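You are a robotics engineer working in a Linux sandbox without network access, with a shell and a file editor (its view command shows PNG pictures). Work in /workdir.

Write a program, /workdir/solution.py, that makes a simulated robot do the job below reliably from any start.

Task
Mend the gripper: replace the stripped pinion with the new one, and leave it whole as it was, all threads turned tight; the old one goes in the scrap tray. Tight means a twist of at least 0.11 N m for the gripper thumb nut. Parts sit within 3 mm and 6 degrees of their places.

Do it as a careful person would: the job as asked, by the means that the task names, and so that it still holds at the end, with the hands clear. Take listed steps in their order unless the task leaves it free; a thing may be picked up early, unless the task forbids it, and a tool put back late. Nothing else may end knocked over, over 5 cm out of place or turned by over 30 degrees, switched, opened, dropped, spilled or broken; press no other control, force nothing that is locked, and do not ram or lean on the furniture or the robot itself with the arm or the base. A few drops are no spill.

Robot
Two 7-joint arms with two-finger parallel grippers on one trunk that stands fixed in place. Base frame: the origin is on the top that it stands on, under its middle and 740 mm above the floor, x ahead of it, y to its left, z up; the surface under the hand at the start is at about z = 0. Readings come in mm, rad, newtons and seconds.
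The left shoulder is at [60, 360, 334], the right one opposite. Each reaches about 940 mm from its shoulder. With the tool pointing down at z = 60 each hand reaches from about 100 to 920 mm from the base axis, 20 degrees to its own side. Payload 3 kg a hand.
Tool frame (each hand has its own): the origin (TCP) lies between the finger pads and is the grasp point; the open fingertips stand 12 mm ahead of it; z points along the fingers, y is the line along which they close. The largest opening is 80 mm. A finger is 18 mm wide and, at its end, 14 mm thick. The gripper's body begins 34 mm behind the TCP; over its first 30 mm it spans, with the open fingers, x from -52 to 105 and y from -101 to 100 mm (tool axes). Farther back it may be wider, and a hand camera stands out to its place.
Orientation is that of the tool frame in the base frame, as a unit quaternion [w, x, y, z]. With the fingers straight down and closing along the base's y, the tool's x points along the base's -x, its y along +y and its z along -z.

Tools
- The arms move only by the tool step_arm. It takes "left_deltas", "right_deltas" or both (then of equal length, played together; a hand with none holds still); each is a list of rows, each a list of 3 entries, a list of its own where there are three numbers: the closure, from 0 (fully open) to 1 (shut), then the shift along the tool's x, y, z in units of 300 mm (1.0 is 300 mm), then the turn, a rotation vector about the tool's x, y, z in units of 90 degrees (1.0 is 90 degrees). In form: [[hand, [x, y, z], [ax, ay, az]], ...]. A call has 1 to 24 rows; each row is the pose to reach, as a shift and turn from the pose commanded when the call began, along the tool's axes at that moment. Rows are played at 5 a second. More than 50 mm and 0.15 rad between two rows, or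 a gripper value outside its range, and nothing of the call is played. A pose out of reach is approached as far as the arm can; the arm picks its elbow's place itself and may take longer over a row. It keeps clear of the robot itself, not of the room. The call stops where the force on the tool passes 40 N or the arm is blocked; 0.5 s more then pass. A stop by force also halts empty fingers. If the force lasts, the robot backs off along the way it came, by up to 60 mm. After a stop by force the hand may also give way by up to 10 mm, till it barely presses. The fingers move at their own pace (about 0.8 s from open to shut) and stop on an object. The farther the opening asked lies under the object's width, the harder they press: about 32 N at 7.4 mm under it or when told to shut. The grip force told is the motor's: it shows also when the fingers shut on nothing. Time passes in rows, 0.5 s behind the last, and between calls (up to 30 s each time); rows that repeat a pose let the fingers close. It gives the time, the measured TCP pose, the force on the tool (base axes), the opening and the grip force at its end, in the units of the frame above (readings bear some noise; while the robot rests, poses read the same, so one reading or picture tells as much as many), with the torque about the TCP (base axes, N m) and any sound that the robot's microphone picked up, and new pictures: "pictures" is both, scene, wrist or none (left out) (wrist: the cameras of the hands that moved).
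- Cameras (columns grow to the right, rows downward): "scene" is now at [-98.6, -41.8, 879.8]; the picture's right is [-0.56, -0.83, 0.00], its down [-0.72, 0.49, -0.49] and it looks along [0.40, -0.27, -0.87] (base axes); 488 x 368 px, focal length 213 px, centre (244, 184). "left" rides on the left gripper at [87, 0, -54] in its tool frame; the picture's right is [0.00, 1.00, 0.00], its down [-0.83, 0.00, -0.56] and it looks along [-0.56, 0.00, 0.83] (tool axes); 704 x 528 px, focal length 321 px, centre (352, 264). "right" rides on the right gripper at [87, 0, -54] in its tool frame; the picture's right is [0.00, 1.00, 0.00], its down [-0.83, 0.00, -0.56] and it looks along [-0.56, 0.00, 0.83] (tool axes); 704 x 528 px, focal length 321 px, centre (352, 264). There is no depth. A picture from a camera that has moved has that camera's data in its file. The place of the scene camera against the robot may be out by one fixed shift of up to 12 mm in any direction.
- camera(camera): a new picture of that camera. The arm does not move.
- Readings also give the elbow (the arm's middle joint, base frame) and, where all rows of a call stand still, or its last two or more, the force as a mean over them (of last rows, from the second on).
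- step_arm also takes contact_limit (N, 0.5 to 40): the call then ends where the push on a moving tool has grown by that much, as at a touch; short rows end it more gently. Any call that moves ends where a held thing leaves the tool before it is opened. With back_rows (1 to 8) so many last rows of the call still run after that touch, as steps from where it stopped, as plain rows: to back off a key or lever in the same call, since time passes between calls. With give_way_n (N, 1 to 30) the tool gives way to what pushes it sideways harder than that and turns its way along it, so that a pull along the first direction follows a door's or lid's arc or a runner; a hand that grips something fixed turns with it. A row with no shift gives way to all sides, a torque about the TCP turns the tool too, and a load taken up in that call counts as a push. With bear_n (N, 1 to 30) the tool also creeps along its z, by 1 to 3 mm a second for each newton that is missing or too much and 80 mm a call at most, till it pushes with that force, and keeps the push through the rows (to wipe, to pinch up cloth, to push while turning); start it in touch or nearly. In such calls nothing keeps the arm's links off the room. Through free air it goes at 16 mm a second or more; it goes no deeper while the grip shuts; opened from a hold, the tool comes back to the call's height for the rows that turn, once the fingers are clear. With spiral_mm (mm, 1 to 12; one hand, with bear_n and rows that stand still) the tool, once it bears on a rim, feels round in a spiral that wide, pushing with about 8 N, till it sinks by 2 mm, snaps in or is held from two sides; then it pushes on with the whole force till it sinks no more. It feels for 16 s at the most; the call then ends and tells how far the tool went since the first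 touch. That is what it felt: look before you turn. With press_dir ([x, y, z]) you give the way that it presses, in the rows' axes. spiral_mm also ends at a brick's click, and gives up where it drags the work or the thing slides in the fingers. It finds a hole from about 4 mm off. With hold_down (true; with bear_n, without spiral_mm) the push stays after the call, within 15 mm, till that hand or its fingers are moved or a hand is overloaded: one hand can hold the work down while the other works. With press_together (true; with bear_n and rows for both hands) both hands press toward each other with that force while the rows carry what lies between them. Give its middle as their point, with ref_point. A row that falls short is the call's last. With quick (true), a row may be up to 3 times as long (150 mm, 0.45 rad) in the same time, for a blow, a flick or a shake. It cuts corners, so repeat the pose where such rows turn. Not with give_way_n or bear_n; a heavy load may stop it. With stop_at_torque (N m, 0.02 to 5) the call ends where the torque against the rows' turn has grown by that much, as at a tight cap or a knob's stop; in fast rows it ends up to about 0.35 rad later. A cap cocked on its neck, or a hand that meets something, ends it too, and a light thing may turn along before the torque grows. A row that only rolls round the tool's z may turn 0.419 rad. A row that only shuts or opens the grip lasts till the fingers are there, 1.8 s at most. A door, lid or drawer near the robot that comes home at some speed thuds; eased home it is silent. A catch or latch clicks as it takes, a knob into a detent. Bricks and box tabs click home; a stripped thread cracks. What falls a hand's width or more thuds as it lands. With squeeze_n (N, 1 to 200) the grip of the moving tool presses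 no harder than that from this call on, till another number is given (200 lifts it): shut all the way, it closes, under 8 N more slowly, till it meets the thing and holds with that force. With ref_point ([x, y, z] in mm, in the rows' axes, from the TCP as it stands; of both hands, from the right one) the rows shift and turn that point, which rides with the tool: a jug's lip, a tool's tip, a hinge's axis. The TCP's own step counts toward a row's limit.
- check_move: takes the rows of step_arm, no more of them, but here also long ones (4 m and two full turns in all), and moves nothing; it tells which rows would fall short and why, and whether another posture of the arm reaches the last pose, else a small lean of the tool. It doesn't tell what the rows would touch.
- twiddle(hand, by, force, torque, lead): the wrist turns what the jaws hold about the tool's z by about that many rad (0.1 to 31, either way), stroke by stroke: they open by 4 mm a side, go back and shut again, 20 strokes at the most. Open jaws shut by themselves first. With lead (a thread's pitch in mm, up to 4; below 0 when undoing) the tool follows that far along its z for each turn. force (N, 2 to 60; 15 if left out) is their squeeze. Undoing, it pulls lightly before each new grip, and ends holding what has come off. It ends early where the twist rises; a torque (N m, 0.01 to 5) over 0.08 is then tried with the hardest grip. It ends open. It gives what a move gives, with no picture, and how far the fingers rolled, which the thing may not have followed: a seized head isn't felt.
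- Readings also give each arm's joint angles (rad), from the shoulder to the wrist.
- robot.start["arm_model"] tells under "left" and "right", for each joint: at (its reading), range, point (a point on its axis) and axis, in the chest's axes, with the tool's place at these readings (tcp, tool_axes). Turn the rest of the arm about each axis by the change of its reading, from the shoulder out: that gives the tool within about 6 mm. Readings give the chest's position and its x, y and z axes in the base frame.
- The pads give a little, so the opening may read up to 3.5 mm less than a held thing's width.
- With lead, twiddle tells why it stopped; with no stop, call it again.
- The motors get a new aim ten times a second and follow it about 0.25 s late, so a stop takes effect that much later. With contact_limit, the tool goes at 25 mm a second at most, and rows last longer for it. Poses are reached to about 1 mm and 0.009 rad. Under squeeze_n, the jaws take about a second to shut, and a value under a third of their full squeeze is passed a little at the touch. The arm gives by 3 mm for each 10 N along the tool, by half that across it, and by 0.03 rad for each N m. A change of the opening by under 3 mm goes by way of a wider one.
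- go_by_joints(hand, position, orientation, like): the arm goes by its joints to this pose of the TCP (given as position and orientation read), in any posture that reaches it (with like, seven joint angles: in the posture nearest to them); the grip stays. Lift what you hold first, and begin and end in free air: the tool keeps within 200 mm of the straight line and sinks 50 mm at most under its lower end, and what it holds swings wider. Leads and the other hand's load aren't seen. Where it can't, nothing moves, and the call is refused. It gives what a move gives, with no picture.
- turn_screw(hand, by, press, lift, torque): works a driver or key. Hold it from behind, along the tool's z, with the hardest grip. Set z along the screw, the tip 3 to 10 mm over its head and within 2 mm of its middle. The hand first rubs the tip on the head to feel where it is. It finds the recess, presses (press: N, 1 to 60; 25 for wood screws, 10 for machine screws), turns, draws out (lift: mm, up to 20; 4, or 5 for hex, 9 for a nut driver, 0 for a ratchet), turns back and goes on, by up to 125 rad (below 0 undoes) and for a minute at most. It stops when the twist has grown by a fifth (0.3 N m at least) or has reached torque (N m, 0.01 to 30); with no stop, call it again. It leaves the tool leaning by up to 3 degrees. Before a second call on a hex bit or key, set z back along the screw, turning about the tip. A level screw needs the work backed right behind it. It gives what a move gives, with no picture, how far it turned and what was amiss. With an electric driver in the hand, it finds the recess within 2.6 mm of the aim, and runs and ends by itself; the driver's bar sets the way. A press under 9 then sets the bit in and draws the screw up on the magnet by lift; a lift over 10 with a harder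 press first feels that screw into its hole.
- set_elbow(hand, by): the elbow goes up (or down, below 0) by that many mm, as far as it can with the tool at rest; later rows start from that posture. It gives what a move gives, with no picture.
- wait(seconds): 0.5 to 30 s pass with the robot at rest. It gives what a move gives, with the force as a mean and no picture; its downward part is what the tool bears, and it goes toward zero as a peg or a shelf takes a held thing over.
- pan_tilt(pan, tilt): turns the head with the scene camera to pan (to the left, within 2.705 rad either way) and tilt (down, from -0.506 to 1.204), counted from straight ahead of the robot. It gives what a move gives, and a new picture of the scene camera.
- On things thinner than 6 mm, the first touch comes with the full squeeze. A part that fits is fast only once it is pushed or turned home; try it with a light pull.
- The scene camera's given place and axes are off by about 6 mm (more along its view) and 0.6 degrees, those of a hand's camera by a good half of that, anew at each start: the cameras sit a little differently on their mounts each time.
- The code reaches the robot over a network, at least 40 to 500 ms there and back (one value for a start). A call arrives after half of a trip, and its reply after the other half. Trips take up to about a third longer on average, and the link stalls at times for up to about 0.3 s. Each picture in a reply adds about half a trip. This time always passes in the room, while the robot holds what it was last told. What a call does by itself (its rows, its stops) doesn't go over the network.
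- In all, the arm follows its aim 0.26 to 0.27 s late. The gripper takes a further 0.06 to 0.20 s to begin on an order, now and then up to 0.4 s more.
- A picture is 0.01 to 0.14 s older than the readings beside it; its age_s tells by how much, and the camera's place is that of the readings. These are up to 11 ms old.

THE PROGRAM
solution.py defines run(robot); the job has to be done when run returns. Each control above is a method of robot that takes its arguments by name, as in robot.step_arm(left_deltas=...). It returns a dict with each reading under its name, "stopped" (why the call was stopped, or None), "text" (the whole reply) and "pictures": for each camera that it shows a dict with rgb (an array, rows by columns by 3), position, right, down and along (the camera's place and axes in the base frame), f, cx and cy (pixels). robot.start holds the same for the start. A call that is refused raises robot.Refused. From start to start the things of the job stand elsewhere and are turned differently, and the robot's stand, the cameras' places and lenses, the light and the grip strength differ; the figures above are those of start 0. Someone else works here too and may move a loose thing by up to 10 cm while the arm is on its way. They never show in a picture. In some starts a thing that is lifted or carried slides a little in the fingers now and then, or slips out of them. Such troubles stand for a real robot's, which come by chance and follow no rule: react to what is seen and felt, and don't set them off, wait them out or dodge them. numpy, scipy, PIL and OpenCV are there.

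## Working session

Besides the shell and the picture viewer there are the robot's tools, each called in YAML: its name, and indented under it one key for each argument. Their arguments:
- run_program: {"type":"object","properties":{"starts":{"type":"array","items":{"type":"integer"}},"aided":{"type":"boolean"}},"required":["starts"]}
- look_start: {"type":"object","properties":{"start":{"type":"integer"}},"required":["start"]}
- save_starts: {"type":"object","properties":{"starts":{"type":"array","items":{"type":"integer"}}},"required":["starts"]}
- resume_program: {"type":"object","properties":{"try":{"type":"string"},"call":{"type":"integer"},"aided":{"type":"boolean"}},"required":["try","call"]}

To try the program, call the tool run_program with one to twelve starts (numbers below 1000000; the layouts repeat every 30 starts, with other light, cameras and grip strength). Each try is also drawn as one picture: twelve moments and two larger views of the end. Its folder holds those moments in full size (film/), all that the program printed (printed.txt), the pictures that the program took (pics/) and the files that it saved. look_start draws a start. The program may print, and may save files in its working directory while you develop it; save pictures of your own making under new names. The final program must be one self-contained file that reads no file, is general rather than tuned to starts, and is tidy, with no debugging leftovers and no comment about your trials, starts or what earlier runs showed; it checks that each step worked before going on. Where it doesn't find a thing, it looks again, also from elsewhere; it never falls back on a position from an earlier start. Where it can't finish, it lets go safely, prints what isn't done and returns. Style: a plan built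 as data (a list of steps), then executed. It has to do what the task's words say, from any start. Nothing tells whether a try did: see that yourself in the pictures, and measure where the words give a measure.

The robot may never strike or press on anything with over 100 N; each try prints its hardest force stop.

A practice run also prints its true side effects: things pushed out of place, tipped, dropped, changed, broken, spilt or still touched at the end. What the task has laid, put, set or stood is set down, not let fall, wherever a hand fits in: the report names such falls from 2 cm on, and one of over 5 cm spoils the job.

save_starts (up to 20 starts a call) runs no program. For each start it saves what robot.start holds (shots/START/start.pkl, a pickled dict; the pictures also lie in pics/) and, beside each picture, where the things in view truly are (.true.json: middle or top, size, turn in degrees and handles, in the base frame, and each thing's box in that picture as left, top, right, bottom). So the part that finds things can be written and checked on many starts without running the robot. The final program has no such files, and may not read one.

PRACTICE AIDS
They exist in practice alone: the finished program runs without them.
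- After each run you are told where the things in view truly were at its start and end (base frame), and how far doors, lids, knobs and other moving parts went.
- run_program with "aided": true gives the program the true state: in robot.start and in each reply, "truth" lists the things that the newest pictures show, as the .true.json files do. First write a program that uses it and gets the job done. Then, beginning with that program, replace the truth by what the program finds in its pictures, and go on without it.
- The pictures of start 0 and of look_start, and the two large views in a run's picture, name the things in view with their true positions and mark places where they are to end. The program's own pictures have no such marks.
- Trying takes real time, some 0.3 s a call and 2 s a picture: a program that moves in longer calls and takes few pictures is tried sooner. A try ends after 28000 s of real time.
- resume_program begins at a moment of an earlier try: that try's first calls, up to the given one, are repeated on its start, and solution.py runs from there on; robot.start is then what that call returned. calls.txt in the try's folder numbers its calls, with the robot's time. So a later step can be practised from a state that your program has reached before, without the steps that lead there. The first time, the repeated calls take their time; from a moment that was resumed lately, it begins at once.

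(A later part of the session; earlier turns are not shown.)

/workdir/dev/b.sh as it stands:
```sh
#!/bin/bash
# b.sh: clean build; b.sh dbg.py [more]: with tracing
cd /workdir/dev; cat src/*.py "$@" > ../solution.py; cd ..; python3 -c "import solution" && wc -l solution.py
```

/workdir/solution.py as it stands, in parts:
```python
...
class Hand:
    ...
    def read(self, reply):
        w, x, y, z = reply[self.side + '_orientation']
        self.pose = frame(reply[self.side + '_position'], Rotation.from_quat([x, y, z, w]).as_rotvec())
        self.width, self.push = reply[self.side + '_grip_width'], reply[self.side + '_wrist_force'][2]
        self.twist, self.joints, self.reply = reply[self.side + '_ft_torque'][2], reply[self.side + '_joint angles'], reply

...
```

```bash
cd /workdir/dev; ./b.sh; awk 'length>130' ../solution.py; sed -n '/^class Strokes/,/^LEAD/p' ../solution.py; sed -n '/^LEAD/,/^@dataclass/p' ../solution.py; python3 - <<'E'
import ast,re
s=open('/workdir/solution.py').read(); t=ast.parse(s)
names=set()
for n in ast.walk(t):
    if isinstance(n,(ast.FunctionDef,ast.ClassDef)): names.add(n.name)
    elif isinstance(n,ast.Name) and isinstance(n.ctx,ast.Store): names.add(n.id)
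    elif isinstance(n,ast.Attribute) and isinstance(n.ctx,ast.Store): names.add(n.attr)
    elif isinstance(n,ast.alias): names.add(n.asname or n.name)
print([n for n in names if len(re.findall(r'\b'+re.escape(n)+r'\b',s))<2])
E
```

```text
1802 solution.py
class Strokes:
    """A hand that stands at a thumb nut and turns it, stroke by stroke, between two yaws.

    It presses down all the while, for nothing else keeps the housing from turning along.
    `depth` is how far below its grip it has to aim for that; the arm's give differs with its posture.
    """

    def __init__(self, hand, nut, top, low, high):
        self.hand, self.nut, self.low, self.high = hand, nut, low, high
        self.top, self.turned, self.halts, self.twists = top, 0.0, 0, []
        self.press, self.depth = 17.0, 3.0
        self.place = hand.aim[:3, 3] - (0, 0, top)

    def at(self, yaw, dz=0.0):
        return pointing(self.place + (0, 0, self.top + dz), yaw)

    def roll(self, yaw, step, dz=0.0, rise=0.0, **options):
        hand, start = self.hand, self.hand.yaw(self.hand.aim)
        count = int(abs(yaw - start) / step) + 1
        shares = np.arange(1, count + 1) / count
        return hand.follow([self.at(start + (yaw - start) * t, dz + rise * t) for t in shares], **options)

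    def bear_down(self, yaw):
        hand = self.hand
        hand.follow([self.at(yaw, -self.depth * share) for share in (0, 0.4, 0.8, 1)], self.nut.width - 8.5)
        if abs(hand.width - self.nut.width) > 3:
            raise Fault(f'the fingers did not close on the {self.nut.name}')
        while hand.push < self.press - 3 and self.depth < 7:
            self.depth += 1
            hand.go(self.at(yaw, -self.depth))
        if hand.push > self.press + 4:
            self.depth -= 1
            hand.go(self.at(yaw, -self.depth))

    def give_in(self, target):
        """After a halt on the way to the target yaw: press less, or keep short of that place."""
        yaw = self.hand.yaw(self.hand.pose)
        self.halts += 1
        if self.hand.reply['stopped']:
            self.press, self.depth = max(self.press - 2, 13), max(self.depth - 2, 2)
        elif target > yaw:
            self.high = yaw - 0.15
        else:
            self.low = yaw + 0.15
        if self.halts > 5 or self.high - self.low < 0.45:
            raise Fault(f'the hand is hindered in turning the {self.nut.name}')

    def mean_twist(self, count):
        """Over the last so many steps, for single readings scatter widely."""
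        return sum(self.twists[-count:]) / count

    def wring(self, target):
        """Turn step by step, keeping up the press and reading the twist, till the nut is tight. Tells whether it is."""
        hand, yaw, depth = self.hand, self.hand.yaw(self.hand.aim), self.depth
        while yaw > target:
            yaw = max(yaw - (0.1 if len(self.twists) > 8 and self.mean_twist(3) < SNUG / 2 else 0.03), target)
            if hand.push < self.press - 2 and hand.pose[2, 3] > TIGHT_TOP - 2 and depth < 10:
                depth += 0.4
            hand.follow([self.at(yaw, -depth)])
            self.twists.append(hand.twist)
            if any(self.mean_twist(count) > twist for count, twist in TIGHT):
                return True
            if self.mean_twist(40) > SNUG:
                raise Fault(f'the {self.nut.name} slips before it is tight')
        return False

    def stroke(self, turn, step=None, **options):
        """One stroke, which undoes the nut if `turn` is above 0; with no `step` it wrings. Tells whether the twist ended it."""
        hand, tight = self.hand, False
        start = target = (self.low + self.high - turn) / 2
        hand.raise_elbow()
        try:
            self.roll(start, 0.4)
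            self.bear_down(start)
            target = start + turn
            rise = self.top_after(turn) - self.top
            tight = self.roll(target, step, -self.depth, rise, **options) if step else self.wring(target)
        except Halt:
            self.give_in(target)
        turned = 0 if target == start else hand.yaw(hand.aim) - start
        self.top, self.turned = self.top_after(turned), self.turned + turned
        hand.go(self.at(hand.yaw(hand.aim)))
        hand.go(opening=self.nut.opening)
        return tight

    def top_after(self, turn):
        return np.clip(self.top + LEAD * turn / (2 * PI), TIGHT_TOP, LOOSE_TOP)

    def wind(self, turns, step=None, **options):
        end = self.turned + turns * 2 * PI
        while abs(left := end - self.turned) > 0.1:
            if self.stroke(left / np.ceil(abs(left) / (self.high - self.low)), step, **options):
                return True
        return False

    def draw_up(self):
        """Run the nut down: briskly at first, and slowly where it may come snug. Tells whether it did."""
        brisk = max((self.top - TIGHT_TOP) / LEAD - 1.3, 0)
        self.wind(-brisk, 0.4, stop_at_torque=JAMMED)
        return self.wind(-3, 0.12, stop_at_torque=SNUG)

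    def is_free(self):
        """Lift the nut a little: while the thread still holds, the housing hangs on it."""
        hand, middle = self.hand, self.at((self.low + self.high) / 2)
        hand.go(middle)
        empty = hand.lift_force()
        hand.close_on(self.nut)
        hand.go(raised(middle, 4), pace=2)
        free = hand.lift_force() > empty - 0.9
        if not free:
            hand.go(middle, pace=2)
            hand.go(opening=self.nut.opening)
        return free

# ---------------------------------------------------------------- The job

LEAD = 1.0                              # the studs' pitch
LEAD = 1.0                              # the studs' pitch
TIGHT_TOP, LOOSE_TOP = 71.0, 77.0       # the top of a nut that is screwed home, and of one that lies on its thread
JAW_TOP, SPREAD = 94.0, 12.0            # the jaws' height, and how far each can be slid outward
PITCH_RADIUS = 15.0                     # the pinion's
HOVER = 135.0                           # the empty hand looks at the housing from this height
OVER_STUDS, OVER_BENCH = 83.0, 36.0     # a load is carried no higher than it needs to be
SNUG, JAMMED = 0.09, 0.15               # the twists in N m that end a slow and a brisk stroke
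TIGHT = ((8, 0.16), (20, 0.135))        # a nut is tight where the mean of so many readings of its twist passes that


@dataclass(eq=False)
[]
```

```bash
cd /workdir/dev; cp -r src src_053; md5sum ../solution.py
```

```text
217bbad4ca8db4ee24c54df04d55a56d  ../solution.py
```

run_program:
  starts: [1651,1654,1655,1664,1666,1673,1674,1675,1676,1677,1678,1679]

```text
start 1651: the program ran to its end; ended at 2081 s after 1999 calls; force stops 0; side effects: none; picture: runs/053_start1651/film.png
truly, at the start (base frame, mm): gripper housing middle [302.0, -53.0, 33.0], turned -117.0 degrees; gripper jaw middle [288.0, -62.0, 65.0], turned -117.0 degrees; gripper jaw middle [315.0, -45.0, 65.0], turned 63.0 degrees; pinion middle [140.0, -175.0, 12.0], turned 50.0 degrees; bearing bridge middle [302.0, -53.0, 51.0], turned -117.0 degrees; grip scrap tray top [262.0, -230.0, 4.0], turned -164.0 degrees; gripper leaflet middle [493.0, -269.0, 133.0], turned -90.0 degrees; pinion board middle [290.0, 132.0, 7.0], turned -110.0 degrees; scrap tray middle [262.0, -230.0, 12.0], turned -164.0 degrees
truly, at the end (base frame, mm): gripper housing middle [300.0, -53.0, 33.0], turned -118.0 degrees; gripper jaw middle [287.0, -61.0, 65.0], turned -118.0 degrees; gripper jaw middle [313.0, -46.0, 65.0], turned 62.0 degrees; pinion middle [300.0, -53.0, 48.0], turned 62.0 degrees; bearing bridge middle [301.0, -53.0, 51.0], turned -118.0 degrees; gripper thumb nut middle [265.0, -34.0, 63.0], turned 64.0 degrees; gripper thumb nut middle [336.0, -71.0, 63.0], turned 39.0 degrees; stripped pinion middle [242.0, -234.0, 16.0], turned -135.0 degrees; grip scrap tray top [262.0, -230.0, 4.0], turned -164.0 degrees
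Could not put in the new pinion: a pose was out of reach
Could not put in the new pinion: a pose was out of reach
Could not free the hand: a pose was out of reach
Could not free the hand: a pose was out of reach
Could not put in the new pinion: a pose was out of reach
Could not put in the new pinion: a pose was out of reach
The gripper is mended, and the stripped pinion is in the scrap tray.

start 1654: the program ran to its end; ended at 1510 s after 973 calls; force stops 0; side effects: none; picture: runs/053_start1654/film.png
truly, at the start (base frame, mm): gripper housing middle [209.0, -229.0, 33.0], turned -95.0 degrees; gripper jaw middle [200.0, -242.0, 65.0], turned -95.0 degrees; gripper jaw middle [218.0, -216.0, 65.0], turned 85.0 degrees; pinion middle [258.0, -16.0, 12.0], turned 122.0 degrees; bearing bridge middle [209.0, -229.0, 51.0], turned -95.0 degrees; gripper thumb nut middle [169.0, -226.0, 63.0], turned -95.0 degrees; grip scrap tray top [286.0, -404.0, 4.0], turned -62.0 degrees; gripper leaflet middle [527.0, -102.0, 133.0], turned -88.0 degrees; scrap tray middle [286.0, -404.0, 12.0], turned -62.0 degrees; pinion board middle [321.0, 88.0, 7.0], turned -82.0 degrees
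truly, at the end (base frame, mm): gripper housing middle [210.0, -228.0, 33.0], turned -95.0 degrees; gripper jaw middle [201.0, -239.0, 65.0], turned -95.0 degrees; gripper jaw middle [219.0, -215.0, 65.0], turned 85.0 degrees; pinion middle [210.0, -228.0, 48.0], turned 111.0 degrees; bearing bridge middle [211.0, -228.0, 51.0], turned -95.0 degrees; gripper thumb nut middle [170.0, -224.0, 63.0], turned -78.0 degrees; gripper thumb nut middle [250.0, -231.0, 63.0], turned 69.0 degrees; stripped pinion middle [282.0, -390.0, 16.0], turned -92.0 degrees; grip scrap tray top [286.0, -404.0, 4.0], turned -62.0 degrees
The gripper is mended, and the stripped pinion is in the scrap tray.

start 1655: the program ran to its end; ended at 1227 s after 1096 calls; force stops 0; side effects: none; picture: runs/053_start1655/film.png
truly, at the start (base frame, mm): gripper housing middle [281.0, 36.0, 33.0], turned -87.0 degrees; gripper jaw middle [274.0, 22.0, 65.0], turned -87.0 degrees; gripper jaw middle [288.0, 50.0, 65.0], turned 93.0 degrees; pinion middle [451.0, 9.0, 12.0], turned 89.0 degrees; bearing bridge middle [281.0, 36.0, 51.0], turned -87.0 degrees; grip scrap tray top [295.0, -174.0, 4.0], turned -60.0 degrees; gripper leaflet middle [599.0, 38.0, 133.0], turned -92.0 degrees; scrap tray middle [295.0, -174.0, 12.0], turned -60.0 degrees; pinion board middle [407.0, 287.0, 7.0], turned -103.0 degrees
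truly, at the end (base frame, mm): gripper housing middle [281.0, 36.0, 33.0], turned -87.0 degrees; gripper jaw middle [273.0, 23.0, 65.0], turned -88.0 degrees; gripper jaw middle [289.0, 50.0, 65.0], turned 93.0 degrees; pinion middle [281.0, 36.0, 48.0], turned 148.0 degrees; bearing bridge middle [282.0, 36.0, 51.0], turned -87.0 degrees; gripper thumb nut middle [241.0, 34.0, 63.0], turned 172.0 degrees; gripper thumb nut middle [321.0, 38.0, 63.0], turned 80.0 degrees; stripped pinion middle [287.0, -158.0, 16.0], turned -91.0 degrees; grip scrap tray top [295.0, -174.0, 4.0], turned -60.0 degrees
The gripper is mended, and the stripped pinion is in the scrap tray.

start 1664: the program ran to its end; ended at 1576 s after 1062 calls; force stops 0; side effects: none; picture: runs/053_start1664/film.png
truly, at the start (base frame, mm): gripper housing middle [405.0, -162.0, 33.0], turned -96.0 degrees; gripper jaw middle [396.0, -174.0, 65.0], turned -96.0 degrees; gripper jaw middle [414.0, -149.0, 65.0], turned 84.0 degrees; pinion middle [405.0, 135.0, 20.0], turned -91.0 degrees; bearing bridge middle [405.0, -162.0, 51.0], turned -96.0 degrees; gripper thumb nut middle [445.0, -166.0, 63.0], turned -96.0 degrees; stripped pinion middle [405.0, -162.0, 48.0], turned -96.0 degrees; grip scrap tray top [387.0, -382.0, 4.0], turned -114.0 degrees; gripper leaflet middle [576.0, -206.0, 133.0], turned -90.0 degrees; scrap tray middle [387.0, -382.0, 12.0], turned -114.0 degrees; pinion board middle [371.0, 130.0, 7.0], turned -96.0 degrees
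truly, at the end (base frame, mm): gripper housing middle [405.0, -161.0, 33.0], turned -96.0 degrees; gripper jaw middle [396.0, -173.0, 65.0], turned -96.0 degrees; gripper jaw middle [414.0, -148.0, 65.0], turned 84.0 degrees; pinion middle [405.0, -161.0, 48.0], turned 22.0 degrees; bearing bridge middle [405.0, -161.0, 51.0], turned -96.0 degrees; gripper thumb nut middle [365.0, -157.0, 63.0], turned 15.0 degrees; gripper thumb nut middle [445.0, -165.0, 63.0], turned 88.0 degrees; stripped pinion middle [398.0, -366.0, 16.0], turned -73.0 degrees; grip scrap tray top [387.0, -383.0, 4.0], turned -114.0 degrees
Could not screw on the second thumb nut: the second thumb nut slipped out of the fingers
The gripper is mended, and the stripped pinion is in the scrap tray.

start 1666: the program ran to its end; ended at 1142 s after 993 calls; force stops 0; side effects: none; picture: runs/053_start1666/film.png
truly, at the start (base frame, mm): gripper housing middle [350.0, 34.0, 33.0], turned -74.0 degrees; gripper jaw middle [346.0, 19.0, 65.0], turned -74.0 degrees; gripper jaw middle [354.0, 49.0, 65.0], turned 106.0 degrees; pinion middle [404.0, 271.0, 17.0], turned 130.0 degrees; bearing bridge middle [350.0, 34.0, 51.0], turned -74.0 degrees; grip scrap tray top [292.0, -209.0, 4.0], turned -83.0 degrees; gripper leaflet middle [612.0, -17.0, 133.0], turned -88.0 degrees; scrap tray middle [292.0, -209.0, 12.0], turned -83.0 degrees; pinion board middle [348.0, 290.0, 7.0], turned -90.0 degrees
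truly, at the end (base frame, mm): gripper housing middle [349.0, 34.0, 33.0], turned -74.0 degrees; gripper jaw middle [345.0, 20.0, 65.0], turned -74.0 degrees; gripper jaw middle [353.0, 49.0, 65.0], turned 106.0 degrees; pinion middle [349.0, 34.0, 48.0], turned -165.0 degrees; bearing bridge middle [349.0, 34.0, 51.0], turned -74.0 degrees; gripper thumb nut middle [311.0, 23.0, 63.0], turned 108.0 degrees; gripper thumb nut middle [388.0, 45.0, 63.0], turned 99.0 degrees; stripped pinion middle [292.0, -191.0, 16.0], turned -54.0 degrees; grip scrap tray top [292.0, -209.0, 4.0], turned -83.0 degrees
Could not put the stripped pinion in the scrap tray: a pose was out of reach
The gripper is mended, and the stripped pinion is in the scrap tray.

start 1673: the program ran to its end; ended at 1168 s after 925 calls; force stops 0; side effects: none; picture: runs/053_start1673/film.png
truly, at the start (base frame, mm): gripper housing middle [308.0, -100.0, 33.0], turned -56.0 degrees; gripper jaw middle [309.0, -116.0, 65.0], turned -56.0 degrees; gripper jaw middle [307.0, -85.0, 65.0], turned 124.0 degrees; pinion middle [231.0, 115.0, 12.0], turned 73.0 degrees; bearing bridge middle [308.0, -100.0, 51.0], turned -56.0 degrees; grip scrap tray top [286.0, -276.0, 4.0], turned -1.0 degrees; gripper leaflet middle [545.0, -212.0, 133.0], turned -84.0 degrees; pinion board middle [311.0, 134.0, 7.0], turned -97.0 degrees; scrap tray middle [286.0, -276.0, 12.0], turned -1.0 degrees
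truly, at the end (base frame, mm): gripper housing middle [309.0, -101.0, 33.0], turned -56.0 degrees; gripper jaw middle [309.0, -115.0, 65.0], turned -57.0 degrees; gripper jaw middle [308.0, -86.0, 65.0], turned 124.0 degrees; pinion middle [309.0, -101.0, 48.0], turned 121.0 degrees; bearing bridge middle [308.0, -101.0, 51.0], turned -56.0 degrees; gripper thumb nut middle [275.0, -123.0, 63.0], turned 103.0 degrees; gripper thumb nut middle [342.0, -78.0, 63.0], turned 104.0 degrees; stripped pinion middle [285.0, -275.0, 16.0], turned -61.0 degrees; grip scrap tray top [286.0, -276.0, 4.0], turned -1.0 degrees
The gripper is mended, and the stripped pinion is in the scrap tray.

start 1674: the program ran to its end; ended at 1267 s after 964 calls; force stops 0; side effects: none; picture: runs/053_start1674/film.png
truly, at the start (base frame, mm): gripper housing middle [285.0, 3.0, 33.0], turned -56.0 degrees; gripper jaw middle [286.0, -13.0, 65.0], turned -56.0 degrees; gripper jaw middle [284.0, 19.0, 65.0], turned 124.0 degrees; pinion middle [414.0, 9.0, 12.0], turned -74.0 degrees; bearing bridge middle [285.0, 3.0, 51.0], turned -56.0 degrees; gripper thumb nut middle [252.0, -19.0, 63.0], turned -56.0 degrees; gripper thumb nut middle [318.0, 25.0, 63.0], turned -56.0 degrees; grip scrap tray top [403.0, -235.0, 4.0], turned -89.0 degrees; gripper leaflet middle [597.0, 56.0, 133.0], turned -96.0 degrees; pinion board middle [365.0, 311.0, 7.0], turned -82.0 degrees; scrap tray middle [403.0, -235.0, 12.0], turned -89.0 degrees
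truly, at the end (base frame, mm): gripper housing middle [285.0, 3.0, 33.0], turned -56.0 degrees; gripper jaw middle [286.0, -13.0, 65.0], turned -56.0 degrees; gripper jaw middle [283.0, 19.0, 65.0], turned 124.0 degrees; pinion middle [284.0, 3.0, 48.0], turned -87.0 degrees; bearing bridge middle [285.0, 3.0, 51.0], turned -56.0 degrees; gripper thumb nut middle [251.0, -19.0, 63.0], turned 107.0 degrees; gripper thumb nut middle [318.0, 26.0, 63.0], turned 35.0 degrees; stripped pinion middle [403.0, -253.0, 16.0], turned -59.0 degrees; grip scrap tray top [403.0, -235.0, 4.0], turned -89.0 degrees
The gripper is mended, and the stripped pinion is in the scrap tray.

start 1675: the program ran to its end; ended at 1091 s after 891 calls; force stops 0; side effects: none; picture: runs/053_start1675/film.png
truly, at the start (base frame, mm): gripper housing middle [141.0, -125.0, 33.0], turned -98.0 degrees; gripper jaw middle [131.0, -137.0, 65.0], turned -98.0 degrees; gripper jaw middle [150.0, -112.0, 65.0], turned 82.0 degrees; pinion middle [311.0, 81.0, 12.0], turned -117.0 degrees; bearing bridge middle [141.0, -125.0, 51.0], turned -98.0 degrees; grip scrap tray top [341.0, -283.0, 4.0], turned -82.0 degrees; gripper leaflet middle [598.0, -182.0, 133.0], turned -90.0 degrees; scrap tray middle [341.0, -283.0, 12.0], turned -82.0 degrees; pinion board middle [356.0, 235.0, 7.0], turned -123.0 degrees
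truly, at the end (base frame, mm): gripper housing middle [141.0, -124.0, 33.0], turned -98.0 degrees; gripper jaw middle [131.0, -136.0, 65.0], turned -98.0 degrees; gripper jaw middle [151.0, -113.0, 65.0], turned 82.0 degrees; pinion middle [141.0, -124.0, 48.0], turned -70.0 degrees; bearing bridge middle [141.0, -124.0, 51.0], turned -98.0 degrees; gripper thumb nut middle [101.0, -119.0, 63.0], turned 69.0 degrees; gripper thumb nut middle [181.0, -130.0, 63.0], turned 60.0 degrees; stripped pinion middle [340.0, -268.0, 16.0], turned -83.0 degrees; grip scrap tray top [341.0, -283.0, 4.0], turned -82.0 degrees
The gripper is mended, and the stripped pinion is in the scrap tray.

start 1676: the program ran to its end; ended at 1351 s after 1090 calls; force stops 0; side effects: none; picture: runs/053_start1676/film.png
truly, at the start (base frame, mm): gripper housing middle [170.0, -170.0, 33.0], turned -60.0 degrees; gripper jaw middle [170.0, -185.0, 65.0], turned -60.0 degrees; gripper jaw middle [170.0, -154.0, 65.0], turned 120.0 degrees; pinion middle [342.0, -193.0, 12.0], turned 100.0 degrees; bearing bridge middle [170.0, -170.0, 51.0], turned -60.0 degrees; gripper thumb nut middle [136.0, -190.0, 63.0], turned -60.0 degrees; gripper thumb nut middle [205.0, -150.0, 63.0], turned -60.0 degrees; grip scrap tray top [375.0, -451.0, 4.0], turned -71.0 degrees; gripper leaflet middle [604.0, -185.0, 133.0], turned -99.0 degrees; scrap tray middle [375.0, -451.0, 12.0], turned -71.0 degrees; pinion board middle [353.0, 35.0, 7.0], turned -96.0 degrees
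truly, at the end (base frame, mm): gripper housing middle [171.0, -170.0, 33.0], turned -60.0 degrees; gripper jaw middle [170.0, -185.0, 65.0], turned -60.0 degrees; gripper jaw middle [171.0, -155.0, 65.0], turned 120.0 degrees; pinion middle [171.0, -171.0, 48.0], turned 28.0 degrees; bearing bridge middle [171.0, -170.0, 51.0], turned -60.0 degrees; gripper thumb nut middle [136.0, -190.0, 63.0], turned 113.0 degrees; gripper thumb nut middle [205.0, -151.0, 63.0], turned 96.0 degrees; stripped pinion middle [370.0, -433.0, 16.0], turned -160.0 degrees; grip scrap tray top [375.0, -451.0, 4.0], turned -71.0 degrees
The gripper is mended, and the stripped pinion is in the scrap tray.

start 1677: the program ran to its end; ended at 1390 s after 1004 calls; force stops 0; side effects: none; picture: runs/053_start1677/film.png
truly, at the start (base frame, mm): gripper housing middle [360.0, -152.0, 33.0], turned -124.0 degrees; gripper jaw middle [346.0, -159.0, 65.0], turned -124.0 degrees; gripper jaw middle [375.0, -146.0, 65.0], turned 56.0 degrees; pinion middle [330.0, 140.0, 20.0], turned -109.0 degrees; bearing bridge middle [360.0, -152.0, 51.0], turned -124.0 degrees; gripper thumb nut middle [327.0, -130.0, 63.0], turned -124.0 degrees; gripper thumb nut middle [394.0, -175.0, 63.0], turned -124.0 degrees; stripped pinion middle [360.0, -152.0, 48.0], turned -124.0 degrees; grip scrap tray top [344.0, -410.0, 4.0], turned -76.0 degrees; gripper leaflet middle [595.0, -76.0, 133.0], turned -88.0 degrees; scrap tray middle [344.0, -410.0, 12.0], turned -76.0 degrees; pinion board middle [345.0, 110.0, 7.0], turned -87.0 degrees
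truly, at the end (base frame, mm): gripper housing middle [361.0, -153.0, 33.0], turned -124.0 degrees; gripper jaw middle [347.0, -159.0, 65.0], turned -124.0 degrees; gripper jaw middle [375.0, -146.0, 65.0], turned 56.0 degrees; pinion middle [361.0, -153.0, 48.0], turned -158.0 degrees; bearing bridge middle [361.0, -153.0, 51.0], turned -124.0 degrees; gripper thumb nut middle [328.0, -131.0, 63.0], turned 48.0 degrees; gripper thumb nut middle [394.0, -175.0, 63.0], turned 47.0 degrees; stripped pinion middle [340.0, -395.0, 16.0], turned -109.0 degrees; grip scrap tray top [345.0, -410.0, 4.0], turned -76.0 degrees
The gripper is mended, and the stripped pinion is in the scrap tray.

start 1678: the program ran to its end; ended at 1506 s after 1075 calls; force stops 0; side effects: none; picture: runs/053_start1678/film.png
truly, at the start (base frame, mm): gripper housing middle [316.0, -118.0, 33.0], turned -89.0 degrees; gripper jaw middle [308.0, -131.0, 65.0], turned -89.0 degrees; gripper jaw middle [324.0, -104.0, 65.0], turned 91.0 degrees; pinion middle [323.0, 143.0, 17.0], turned -67.0 degrees; bearing bridge middle [316.0, -118.0, 51.0], turned -89.0 degrees; gripper thumb nut middle [356.0, -117.0, 63.0], turned -89.0 degrees; grip scrap tray top [320.0, -403.0, 4.0], turned -82.0 degrees; gripper leaflet middle [579.0, -216.0, 133.0], turned -75.0 degrees; scrap tray middle [320.0, -403.0, 12.0], turned -82.0 degrees; pinion board middle [370.0, 107.0, 7.0], turned -113.0 degrees
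truly, at the end (base frame, mm): gripper housing middle [316.0, -118.0, 33.0], turned -89.0 degrees; gripper jaw middle [308.0, -131.0, 65.0], turned -89.0 degrees; gripper jaw middle [324.0, -104.0, 65.0], turned 91.0 degrees; pinion middle [316.0, -118.0, 48.0], turned -122.0 degrees; bearing bridge middle [316.0, -118.0, 51.0], turned -89.0 degrees; gripper thumb nut middle [276.0, -118.0, 63.0], turned -68.0 degrees; gripper thumb nut middle [356.0, -117.0, 63.0], turned 82.0 degrees; stripped pinion middle [317.0, -387.0, 16.0], turned -82.0 degrees; grip scrap tray top [320.0, -403.0, 4.0], turned -82.0 degrees
Could not put in the new pinion: the new pinion slipped out of the fingers
The gripper is mended, and the stripped pinion is in the scrap tray.

start 1679: the program ran to its end; ended at 1608 s after 1206 calls; force stops 0; side effects: none; picture: runs/053_start1679/film.png
truly, at the start (base frame, mm): gripper housing middle [177.0, -110.0, 33.0], turned -87.0 degrees; gripper jaw middle [170.0, -124.0, 65.0], turned -87.0 degrees; gripper jaw middle [185.0, -96.0, 65.0], turned 93.0 degrees; pinion middle [168.0, 152.0, 12.0], turned 56.0 degrees; bearing bridge middle [177.0, -110.0, 51.0], turned -87.0 degrees; gripper thumb nut middle [138.0, -112.0, 63.0], turned -87.0 degrees; gripper thumb nut middle [217.0, -108.0, 63.0], turned -87.0 degrees; grip scrap tray top [310.0, -110.0, 4.0], turned 65.0 degrees; gripper leaflet middle [501.0, -96.0, 133.0], turned -93.0 degrees; scrap tray middle [310.0, -110.0, 12.0], turned 65.0 degrees; pinion board middle [276.0, 178.0, 7.0], turned -112.0 degrees
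truly, at the end (base frame, mm): gripper housing middle [178.0, -110.0, 33.0], turned -87.0 degrees; gripper jaw middle [171.0, -123.0, 65.0], turned -87.0 degrees; gripper jaw middle [185.0, -97.0, 65.0], turned 93.0 degrees; pinion middle [178.0, -110.0, 48.0], turned 61.0 degrees; bearing bridge middle [178.0, -110.0, 51.0], turned -87.0 degrees; gripper thumb nut middle [138.0, -112.0, 63.0], turned 90.0 degrees; gripper thumb nut middle [218.0, -108.0, 63.0], turned 71.0 degrees; stripped pinion middle [309.0, -111.0, 16.0], turned -87.0 degrees; grip scrap tray top [310.0, -110.0, 4.0], turned 65.0 degrees
Could not put in the new pinion: a pose was out of reach
Could not put in the new pinion: a pose was out of reach
Could not free the hand: it found no way there; nothing moved
Could not free the hand: it found no way there; nothing moved
Could not free the hand: it found no way there; nothing moved
Could not free the hand: a pose was out of reach
The gripper is mended, and the stripped pinion is in the scrap tray.
```

```bash
cd /workdir; md5sum solution.py; wc -l solution.py; ls dev | head -100; diff -r dev/src dev/src_053 && echo same; ls runs | tail -30
```

```text
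217bbad4ca8db4ee24c54df04d55a56d  solution.py
1802 solution.py
b.sh
base.py
cal0.py
cal007.pkl
data.py
dbg.py
dims.py
dr.sh
drop.py
e30.py
e31.py
e32.py
e33.py
e34.py
e35.py
e36.py
e37.py
e38.py
e39.py
e40.py
e41.py
e42.py
e43.py
e44.py
e45.py
e46.py
e47.py
e48.py
e49.py
e50.py
e51.py
ed.py
exp1.py
exp2.py
feat.py
hand.py
mech1.py
mech2.py
mech3.py
mont.py
o.sh
r.py
run.sh
shapes.py
sm.py
src
src_014
src_017
src_029
src_030
src_032
src_033
src_037
src_038
src_040
src_041
src_045
src_046
src_049
src_053
t.py
t1.py
t10.py
t11.py
t12.py
t14.py
t2.py
t2x.py
t3.py
t30.py
t4.py
t40.py
t41.py
t42.py
t43.py
t44.py
t45.py
t46.py
t47.py
t48.py
t5.py
t50.py
t51.py
t52.py
t53.py
t54.py
t55.py
t56.py
t57.py
t58.py
t59.py
t6.py
t60.py
t61.py
t62.py
t63.py
t64.py
t65.py
t66.py
t7.py
same
049_start1627
049_start1628
049_start1629
049_start1630
049_start1631
049_start1632
049_start1633
050_start1295
050_start1300
050_start1501
050_start1625
051_start1295
051_start1300
051_start1625
052_start1295
052_start1300
052_start1501
052_start1625
053_start1651
053_start1654
053_start1655
053_start1664
053_start1666
053_start1673
053_start1674
053_start1675
053_start1676
053_start1677
053_start1678
053_start1679
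```

```bash
cd /workdir; ls runs/053_start1651 runs/053_start1651/film | head -60; echo; for s in 1651 1666 1679 1664 1678; do echo "== $s"; cat runs/053_start$s/printed.txt | head -40; done; cat dev/b.sh dev/o.sh; wc -l dev/src/*.py
```

```text
runs/053_start1651:
calls.txt
film
film.png
pics
printed.txt
solution.py

runs/053_start1651/film:
00_0s.png
01_52s.png
02_121s.png
03_193s.png
04_298s.png
05_455s.png
06_703s.png
07_866s.png
08_1070s.png
09_1318s.png
10_1804s.png
11_2081s.png

== 1651
Could not put in the new pinion: a pose was out of reach
Could not put in the new pinion: a pose was out of reach
Could not free the hand: a pose was out of reach
Could not free the hand: a pose was out of reach
Could not put in the new pinion: a pose was out of reach
Could not put in the new pinion: a pose was out of reach
The gripper is mended, and the stripped pinion is in the scrap tray.
== 1666
Could not put the stripped pinion in the scrap tray: a pose was out of reach
The gripper is mended, and the stripped pinion is in the scrap tray.
== 1679
Could not put in the new pinion: a pose was out of reach
Could not put in the new pinion: a pose was out of reach
Could not free the hand: it found no way there; nothing moved
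Could not free the hand: it found no way there; nothing moved
Could not free the hand: it found no way there; nothing moved
Could not free the hand: a pose was out of reach
The gripper is mended, and the stripped pinion is in the scrap tray.
== 1664
Could not screw on the second thumb nut: the second thumb nut slipped out of the fingers
The gripper is mended, and the stripped pinion is in the scrap tray.
== 1678
Could not put in the new pinion: the new pinion slipped out of the fingers
The gripper is mended, and the stripped pinion is in the scrap tray.
#!/bin/bash
# b.sh: clean build; b.sh dbg.py [more]: with tracing
cd /workdir/dev; cat src/*.py "$@" > ../solution.py; cd ..; python3 -c "import solution" && wc -l solution.py
#!/bin/bash
# o.sh START [from] [to]: trace of the newest run of a start, without reach checks
grep -v "   x " $(ls -d /workdir/runs/*_start$1 | tail -1)/out.txt | sed 's/   */ /g' | cut -c1-${W:-170} | sed -n "${2:-1},${3:-200}p"
  152 dev/src/a_geometry.py
  291 dev/src/b_vision.py
  290 dev/src/c_hand.py
 1069 dev/src/d_job.py
 1802 total
```

```bash
cd /workdir; grep -n "out of reach\|found no way" solution.py; sed -n 1,330p solution.py
```

```text
524:            stop, short = self.reply['stopped'] or '', 'out of reach' in self.reply['text']
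533:                raise Halt(stop or 'a pose was out of reach')
976:        """A view from about `above` mm over the point, with the hand turned from its bearing; None if out of reach."""
"""Mend the gripper on the bench: put the new pinion in place of the stripped one.

The hand cameras find the things by colour and measure them by fitting their outlines.
Lengths are in mm and angles in rad; a pose is a 4 x 4 matrix in the base frame.
"""
from dataclasses import dataclass
from functools import cache
from itertools import chain, islice, product, takewhile

import cv2
import numpy as np
from numpy.linalg import inv, norm
from scipy import ndimage
from scipy.optimize import least_squares
from scipy.spatial.transform import Rotation

PI = np.pi


class Fault(Exception):
    """A step has not worked out; it may be tried again."""


class Halt(Fault):
    """The arm has stopped short of its aim."""


# ---------------------------------------------------------------- Poses

def frame(position=(0, 0, 0), turn=(0, 0, 0)):
    pose = np.eye(4)
    pose[:3, :3] = Rotation.from_rotvec(turn).as_matrix()
    pose[:3, 3] = position
    return pose


def flat(x, y, z, yaw=0.0):
    return frame((x, y, z), (0, 0, yaw))


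def pointing(position, yaw, pitch=0.0):
    """A tool that points down; at yaw 0 its camera is on the robot's side."""
    return flat(*position, yaw) @ frame(turn=(0, PI + pitch, 0))


def raised(pose, by):
    return frame((0, 0, by)) @ pose


def drawn_back(tool, by):
    return tool @ frame((0, 0, -by))


def carry(pose, points):
    return np.asarray(points, float) @ pose[:3, :3].T + pose[:3, 3]


def heading(pose):
    return np.arctan2(-pose[0, 1], pose[1, 1])


def tilt(pose):
    return np.arccos(np.clip(pose[2, 2], -1, 1))


def rotvec(pose):
    return Rotation.from_matrix(pose[:3, :3]).as_rotvec()


def apart(a, b):
    return norm(a[:2, 3] - b[:2, 3])


def alike(a, b, shift, turn):
    return norm(a[:3, 3] - b[:3, 3]) < shift and norm(rotvec(inv(a) @ b)) < turn


def wrap(angle, period=2 * PI):
    return (angle + period / 2) % period - period / 2


# ---------------------------------------------------------------- Shapes

def circle(radius, x=0.0):
    angles = np.arange(24) * PI / 12
    return np.c_[x + radius * np.cos(angles), radius * np.sin(angles)]


def oblong(half_x, half_y, corner=0.0, x=0.0, y=0.0):
    arc = np.linspace(0, PI / 2, 5) if corner else np.zeros(1)
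    return np.vstack([np.c_[x + sx * (half_x - corner) + corner * np.cos(arc + k * PI / 2),
                            y + sy * (half_y - corner) + corner * np.sin(arc + k * PI / 2)]
                      for k, (sx, sy) in enumerate(((1, 1), (-1, 1), (-1, -1), (1, -1)))])


def ring(outline, z):
    return np.c_[outline, np.full(len(outline), z)]


def prism(outline, low, high, upper=None):
    return np.stack([ring(outline, low), ring(outline if upper is None else upper, high)])


def sides(corners):
    return list(zip(corners, np.roll(corners, 1, 0)))


def along_edges(edges, spacing):
    """Points along the edges, and the edges' direction at each."""
    points, tangents = [], []
    for a, b in edges:
        n = int(np.ceil(norm(b - a) / spacing))
        points += [a + (b - a) * (i + 0.5) / n for i in range(n)]
        tangents += [(b - a) / norm(b - a)] * n
    return np.array(points), np.array(tangents)


class Shape:
    """A thing's looks: convex solids of one colour, with bores through them and sharp rims on them.

    It looks the same again after a turn by `period` (0: round). `fair` is the share of its
    outline that a picture has to bear out.
    """

    def __init__(self, colour, solids, period, fair, spacing, bores=(), rims=()):
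        self.colour, self.solids, self.bores, self.period, self.fair = colour, solids, bores, period, fair
        self.edges = along_edges([edge for low, high in [*solids, *bores]
                                  for edge in [*zip(low, high), *sides(low), *sides(high)]], spacing)
        self.rims = along_edges([edge for rim in rims for edge in sides(rim)], spacing) if rims else None
        self.points = self.edges[0]
        self.height = self.points[:, 2].max()
        self.middle = np.array([0, 0, self.height / 2])
        self.radius = norm(self.points[:, :2], axis=1).max()
        self.yaws = np.arange(0, period, PI / 12) if period else [0.0]


TOOTH = np.array([[12.2, -2.05], [14.5, -1.85], [17.3, -0.65], [17.3, 0.65], [14.5, 1.85], [12.2, 2.05]])
GEAR = [prism(circle(12.8), 1, 9.5), prism(circle(7.9), 9.5, 23), prism(circle(7.9), 23, 24.1, circle(6.8)),
        *(carry(flat(0, 0, 0, k * PI / 6), prism(TOOTH, 1, 9.5)) for k in range(12))]
NEW_PINION = Shape('orange', GEAR, PI / 6, 0.55, 1.2)
OLD_PINION = Shape('grey', GEAR, PI / 6, 0.4, 1.2)
OLD_PINION_AMONG_RACKS = Shape('dim', GEAR, PI / 6, 0.15, 1.2)
NUT = Shape('yellow', [prism(circle(7), 0, 5.5), prism(circle(11.85), 5.5, 15.2),
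                       prism(circle(11.85), 15.2, 15.9, circle(11.1))], 0, 0.42, 1.5)
BRIDGE = Shape('dark', [prism(oblong(50, 14, 6), 0.3, 7.7)], PI, 0.3, 2,
               bores=[prism(circle(radius, x), 0.3, 7.7) for radius, x in ((3.5, -40), (8.3, 0), (3.5, 40))])
HOUSING = Shape('blue', [prism(oblong(69.6, 30.5), 0.2, 47), prism(oblong(11.6, 49.5), 0.2, 47)], PI, 0.33, 3,
                rims=[ring(oblong(69.8, 30.6), 47), ring(oblong(66, 25.4), 47)])
JAW = Shape('white', [prism(oblong(4, 9, x=42), 93.5, 94)], 2 * PI, 0.42, 1)
PAD = Shape('black', [prism(oblong(1, 6, x=36.5), 76, 91)], 2 * PI, 0.5, 3)
TRAY = Shape('red', [prism(oblong(60, 45, 10), 0, 24)], PI, 0.25, 3)


# ---------------------------------------------------------------- Seeing

def sample(image, pixels, order=1):
    return ndimage.map_coordinates(image, [pixels[..., 1], pixels[..., 0]], order=order)


def morph(mask, operation, size):
    kernel = cv2.getStructuringElement(cv2.MORPH_ELLIPSE, (int(size) | 1,) * 2)
    return cv2.morphologyEx(mask.astype(np.uint8), operation, kernel) > 0


def patches(mask, least):
    """The connected patches of a mask that have at least so many pixels."""
    count, labels, stats, _ = cv2.connectedComponentsWithStats(mask.astype(np.uint8))
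    return [labels == k for k in range(1, count) if stats[k, cv2.CC_STAT_AREA] >= least]


class View:
    """One picture with its camera. Tints are taken against the bench's wood, which cancels the light.

    `wood` is about how this camera shows the wood; an overview can do without, for it has the bench's front in sight.
    """
    FINE = 3
    BENCH_FRONT = ring(oblong(130, 500, x=280), 0)

    def __init__(self, picture, mount, fingers, wood):
        axes = Rotation.from_matrix(np.c_[picture['right'], picture['down'], picture['along']])
        self.given = frame(picture['position'], axes.as_rotvec())
        self.pose = self.given @ mount
        self.f, self.centre = picture['f'], np.array([picture['cx'], picture['cy']]) - 0.5
        self.rgb = picture['rgb'].astype(np.float32)
        self.size = self.rgb.shape[:2]
        self.clear = self.draw(fingers, fine=1) == 0
        log = np.log(cv2.GaussianBlur(self.rgb, (0, 0), 0.8) + 6)
        tints = np.stack([log[..., 0] - log[..., 1], log[..., 1] - log[..., 2], log[..., 1]])
        self.wood = np.median(tints[:, self.draw([self.BENCH_FRONT], fine=1) > 0], 1) if wood is None else wood
        woody = (abs(tints[0] - self.wood[0]) < 0.1) & (abs(tints[1] - self.wood[1]) < 0.15)
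        if not woody.any():
            raise Fault('the bench is not in the picture')
        red, warm, self.light = tints - np.median(tints[:, woody], 1)[:, None, None]
        cool = -red - warm
        tests = {'yellow': [(warm - 0.25) / 0.12, (0.25 - red) / 0.1],
                 'orange': [(red - 0.24) / 0.1, (warm + 0.02) / 0.08],
                 'red': [(red - 0.42) / 0.15, (0.02 - warm) / 0.08],
                 'blue': [(cool - np.clip(cool, 0.3, 0.8)) / 0.2],
                 'grey': [(cool - 0.2) / 0.1, (0.8 - cool) / 0.15],
                 'dim': [(cool - 0.2) / 0.1, (0.8 - cool) / 0.15, -self.light / 0.12],
                 'dark': [(cool - 0.2) / 0.1, (0.8 - cool) / 0.15, (-0.1 - self.light) / 0.4],
                 'black': [(cool - 0.2) / 0.1, (0.8 - cool) / 0.15, (-0.5 - self.light) / 0.2],
                 'white': [(cool - 0.15) / 0.1, (self.light + 0.45) / 0.2],
                 'wood': [(0.13 - abs(red)) / 0.05, (0.15 - abs(cool)) / 0.05 + 2 * (cool < 0)]}
        self.colours = {name: np.clip(np.min(test, 0), -1, 1) * self.clear for name, test in tests.items()}

    def project(self, points, camera=None):
        rays = carry(inv(self.pose if camera is None else camera), points)
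        return self.centre + self.f * rays[..., :2] / np.maximum(rays[..., 2:], 1)

    def ray(self, pixel):
        ray = self.pose[:3, :3] @ np.r_[(pixel - self.centre) / self.f, 1]
        return ray / norm(ray)

    def on_level(self, pixel, z):
        ray = self.ray(pixel)
        return self.pose[:3, 3] + ray * (z - self.pose[2, 3]) / min(ray[2], -1e-3)

    def draw(self, solids, bores=(), fine=FINE):
        """The mask of what the solids cover, at `fine` times the picture's size."""
        def hull(points):
            pixels = (self.project(points.reshape(-1, 3)) + 0.5) * fine - 0.5
            return cv2.convexHull(np.clip(pixels, -1e4, 1e4).astype(np.float32))

        mask = np.zeros(np.multiply(self.size, fine), np.uint8)
        for solid in solids:
            cv2.fillConvexPoly(mask, np.int32(np.round(hull(solid))), 1)
        for low, high in bores:
            area, through = cv2.intersectConvexConvex(hull(low), hull(high))
            if area > 0:
                cv2.fillConvexPoly(mask, np.int32(np.round(through)), 0)
        return mask

    def cover(self, shape, pose):
        return (self.draw([carry(pose, solid) for solid in shape.solids], fine=1) > 0) & self.clear

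    def share(self, shape, pose):
        """How much of what the shape would cover here has its colour."""
        cover = self.cover(shape, pose)
        return (cover & (self.colours[shape.colour] > 0)).sum() / max(cover.sum(), 1)

    def sightings(self, shape):
        """(likeness, rough pose) of the patches on the bench that could be the shape, the best first."""
        by_wood = morph(morph(self.colours['wood'] > 0, cv2.MORPH_OPEN, 5), cv2.MORPH_DILATE, 11)
        mask = np.zeros(self.size, bool)
        for patch in patches(self.colours[shape.colour] > 0, 25):
            if by_wood[morph(patch, cv2.MORPH_GRADIENT, 3)].mean() > 0.15:
                mask |= patch
        found = []
        for group in patches(morph(mask, cv2.MORPH_DILATE, 0.7 * shape.radius * self.f / self.pose[2, 3]), 60):
            hull = cv2.convexHull(cv2.findNonZero(np.uint8(group & mask)))
            patch = cv2.fillConvexPoly(np.zeros(self.size, np.uint8), hull, 1) > 0
            x, y, _ = self.on_level(np.array(ndimage.center_of_mass(patch))[::-1], shape.height / 2)
            poses = [flat(x, y, 0, yaw) for yaw in shape.yaws]
            likeness = [(cover & patch).sum() / (cover | patch).sum() for cover in (self.cover(shape, p) for p in poses)]
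            if max(likeness) > 0.35:
                found.append((max(likeness), poses[np.argmax(likeness)]))
        return sorted(found, key=lambda sighting: -sighting[0])

    def outline(self, shape, pose, reach):
        """Seek the picture's edges within `reach` pixels of the shape's outline.

        Gives the shape's points that have an edge, their normals in the picture, where the edges
        lie along these, and how many points were tried.
        """
        on_rims = shape.rims is not None and reach <= 3
        points, tangents = shape.rims if on_rims else shape.edges
        at = self.project(carry(pose, points))
        along = self.project(carry(pose, points + 0.1 * tangents)) - at
        normal = along[:, ::-1] * (1, -1) / (norm(along, axis=1)[:, None] + 1e-9)
        keep = sample(self.clear, at, 0)
        if not on_rims:
            mask = self.draw([carry(pose, s) for s in shape.solids], [carry(pose, b) for b in shape.bores])
            inner, outer = (sample(mask, (at + s * normal + 0.5) * self.FINE - 0.5, 0).astype(int) for s in (-0.4, 0.4))
            keep &= inner != outer
            normal *= (inner - outer)[:, None]
        points, at, normal = points[keep], at[keep], normal[keep]

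        steps = np.arange(-reach - 2, reach + 2.01, 0.25)
        across = at[:, None] + steps[:, None] * normal[:, None]
        colour = sample(self.colours[shape.colour], across)
        slope = sum(ndimage.gaussian_filter1d(sample(self.rgb[..., c], across), 2.5, order=1) ** 2 for c in range(3))
        shifts, middle = steps[8:-8], slope[:, 8:-8]
        if on_rims:
            peak = (middle >= slope[:, 7:-9]) & (middle > slope[:, 9:-7]) & (middle > 1)
            score = peak * middle ** 0.5 * np.exp(-(shifts / reach) ** 2) * (colour.max(1, keepdims=True) > 0)
        else:
            total = np.cumsum(colour, 1)
            inside, outside = (total[:, 8:-8] - total[:, :-16]) / 8, (total[:, 8:-8] - total[:, 16:]) / 8
            score = (np.minimum(inside, outside) > 0.1) * (inside + outside + 0.5 - 0.5 * abs(shifts) / reach)
        rough = shifts[score.argmax(1)]
        weight = slope ** 2 * np.exp(-((steps - rough[:, None]) / (0.8 if on_rims else 1.5)) ** 4) + 1e-30
        place = (at * normal).sum(1) + weight @ steps / weight.sum(1)
        found = score.max(1) > 0
        return points[found], normal[found], place[found], len(points)


@dataclass
class Match:
    pose: np.ndarray
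    quality: float
    good: bool
    mount: np.ndarray


ON_LEVEL = (10, 10, 0, 0, 0, 0.2)
ANY_WAY = (10, 10, 10, 0.3, 0.3, 0.3)
NEAR, WIDE = (12, 6, 3, 2, 2), (40, 25, 12, 6, 4, 3, 2, 2)


def fit(views, shape, pose, freedom, reaches=NEAR, axes=None, calibrate=False):
    """Move the shape till its outline lies on the edges in the views.

    `freedom` is the likely shift and turn along `axes` (the base's, if none are given).
    With `calibrate`, the camera's seat on the hand is fitted along with it.
    """
    axes = frame(pose[:3, 3]) if axes is None else axes
    spread = np.r_[freedom, np.array([4, 4, 4, 0.006, 0.006, 0.006]) * calibrate]
    free = np.flatnonzero(spread)

    def unpack(x):
        move = np.zeros(12)
        move[free] = x * spread[free]
        return axes @ frame(move[:3], move[3:6]) @ inv(axes) @ pose, frame(move[6:9], move[9:])

    def cameras(mount):
        return [view.given @ mount if calibrate else view.pose for view in views]

    def misfit(x):
        moved, mount = unpack(x)
```

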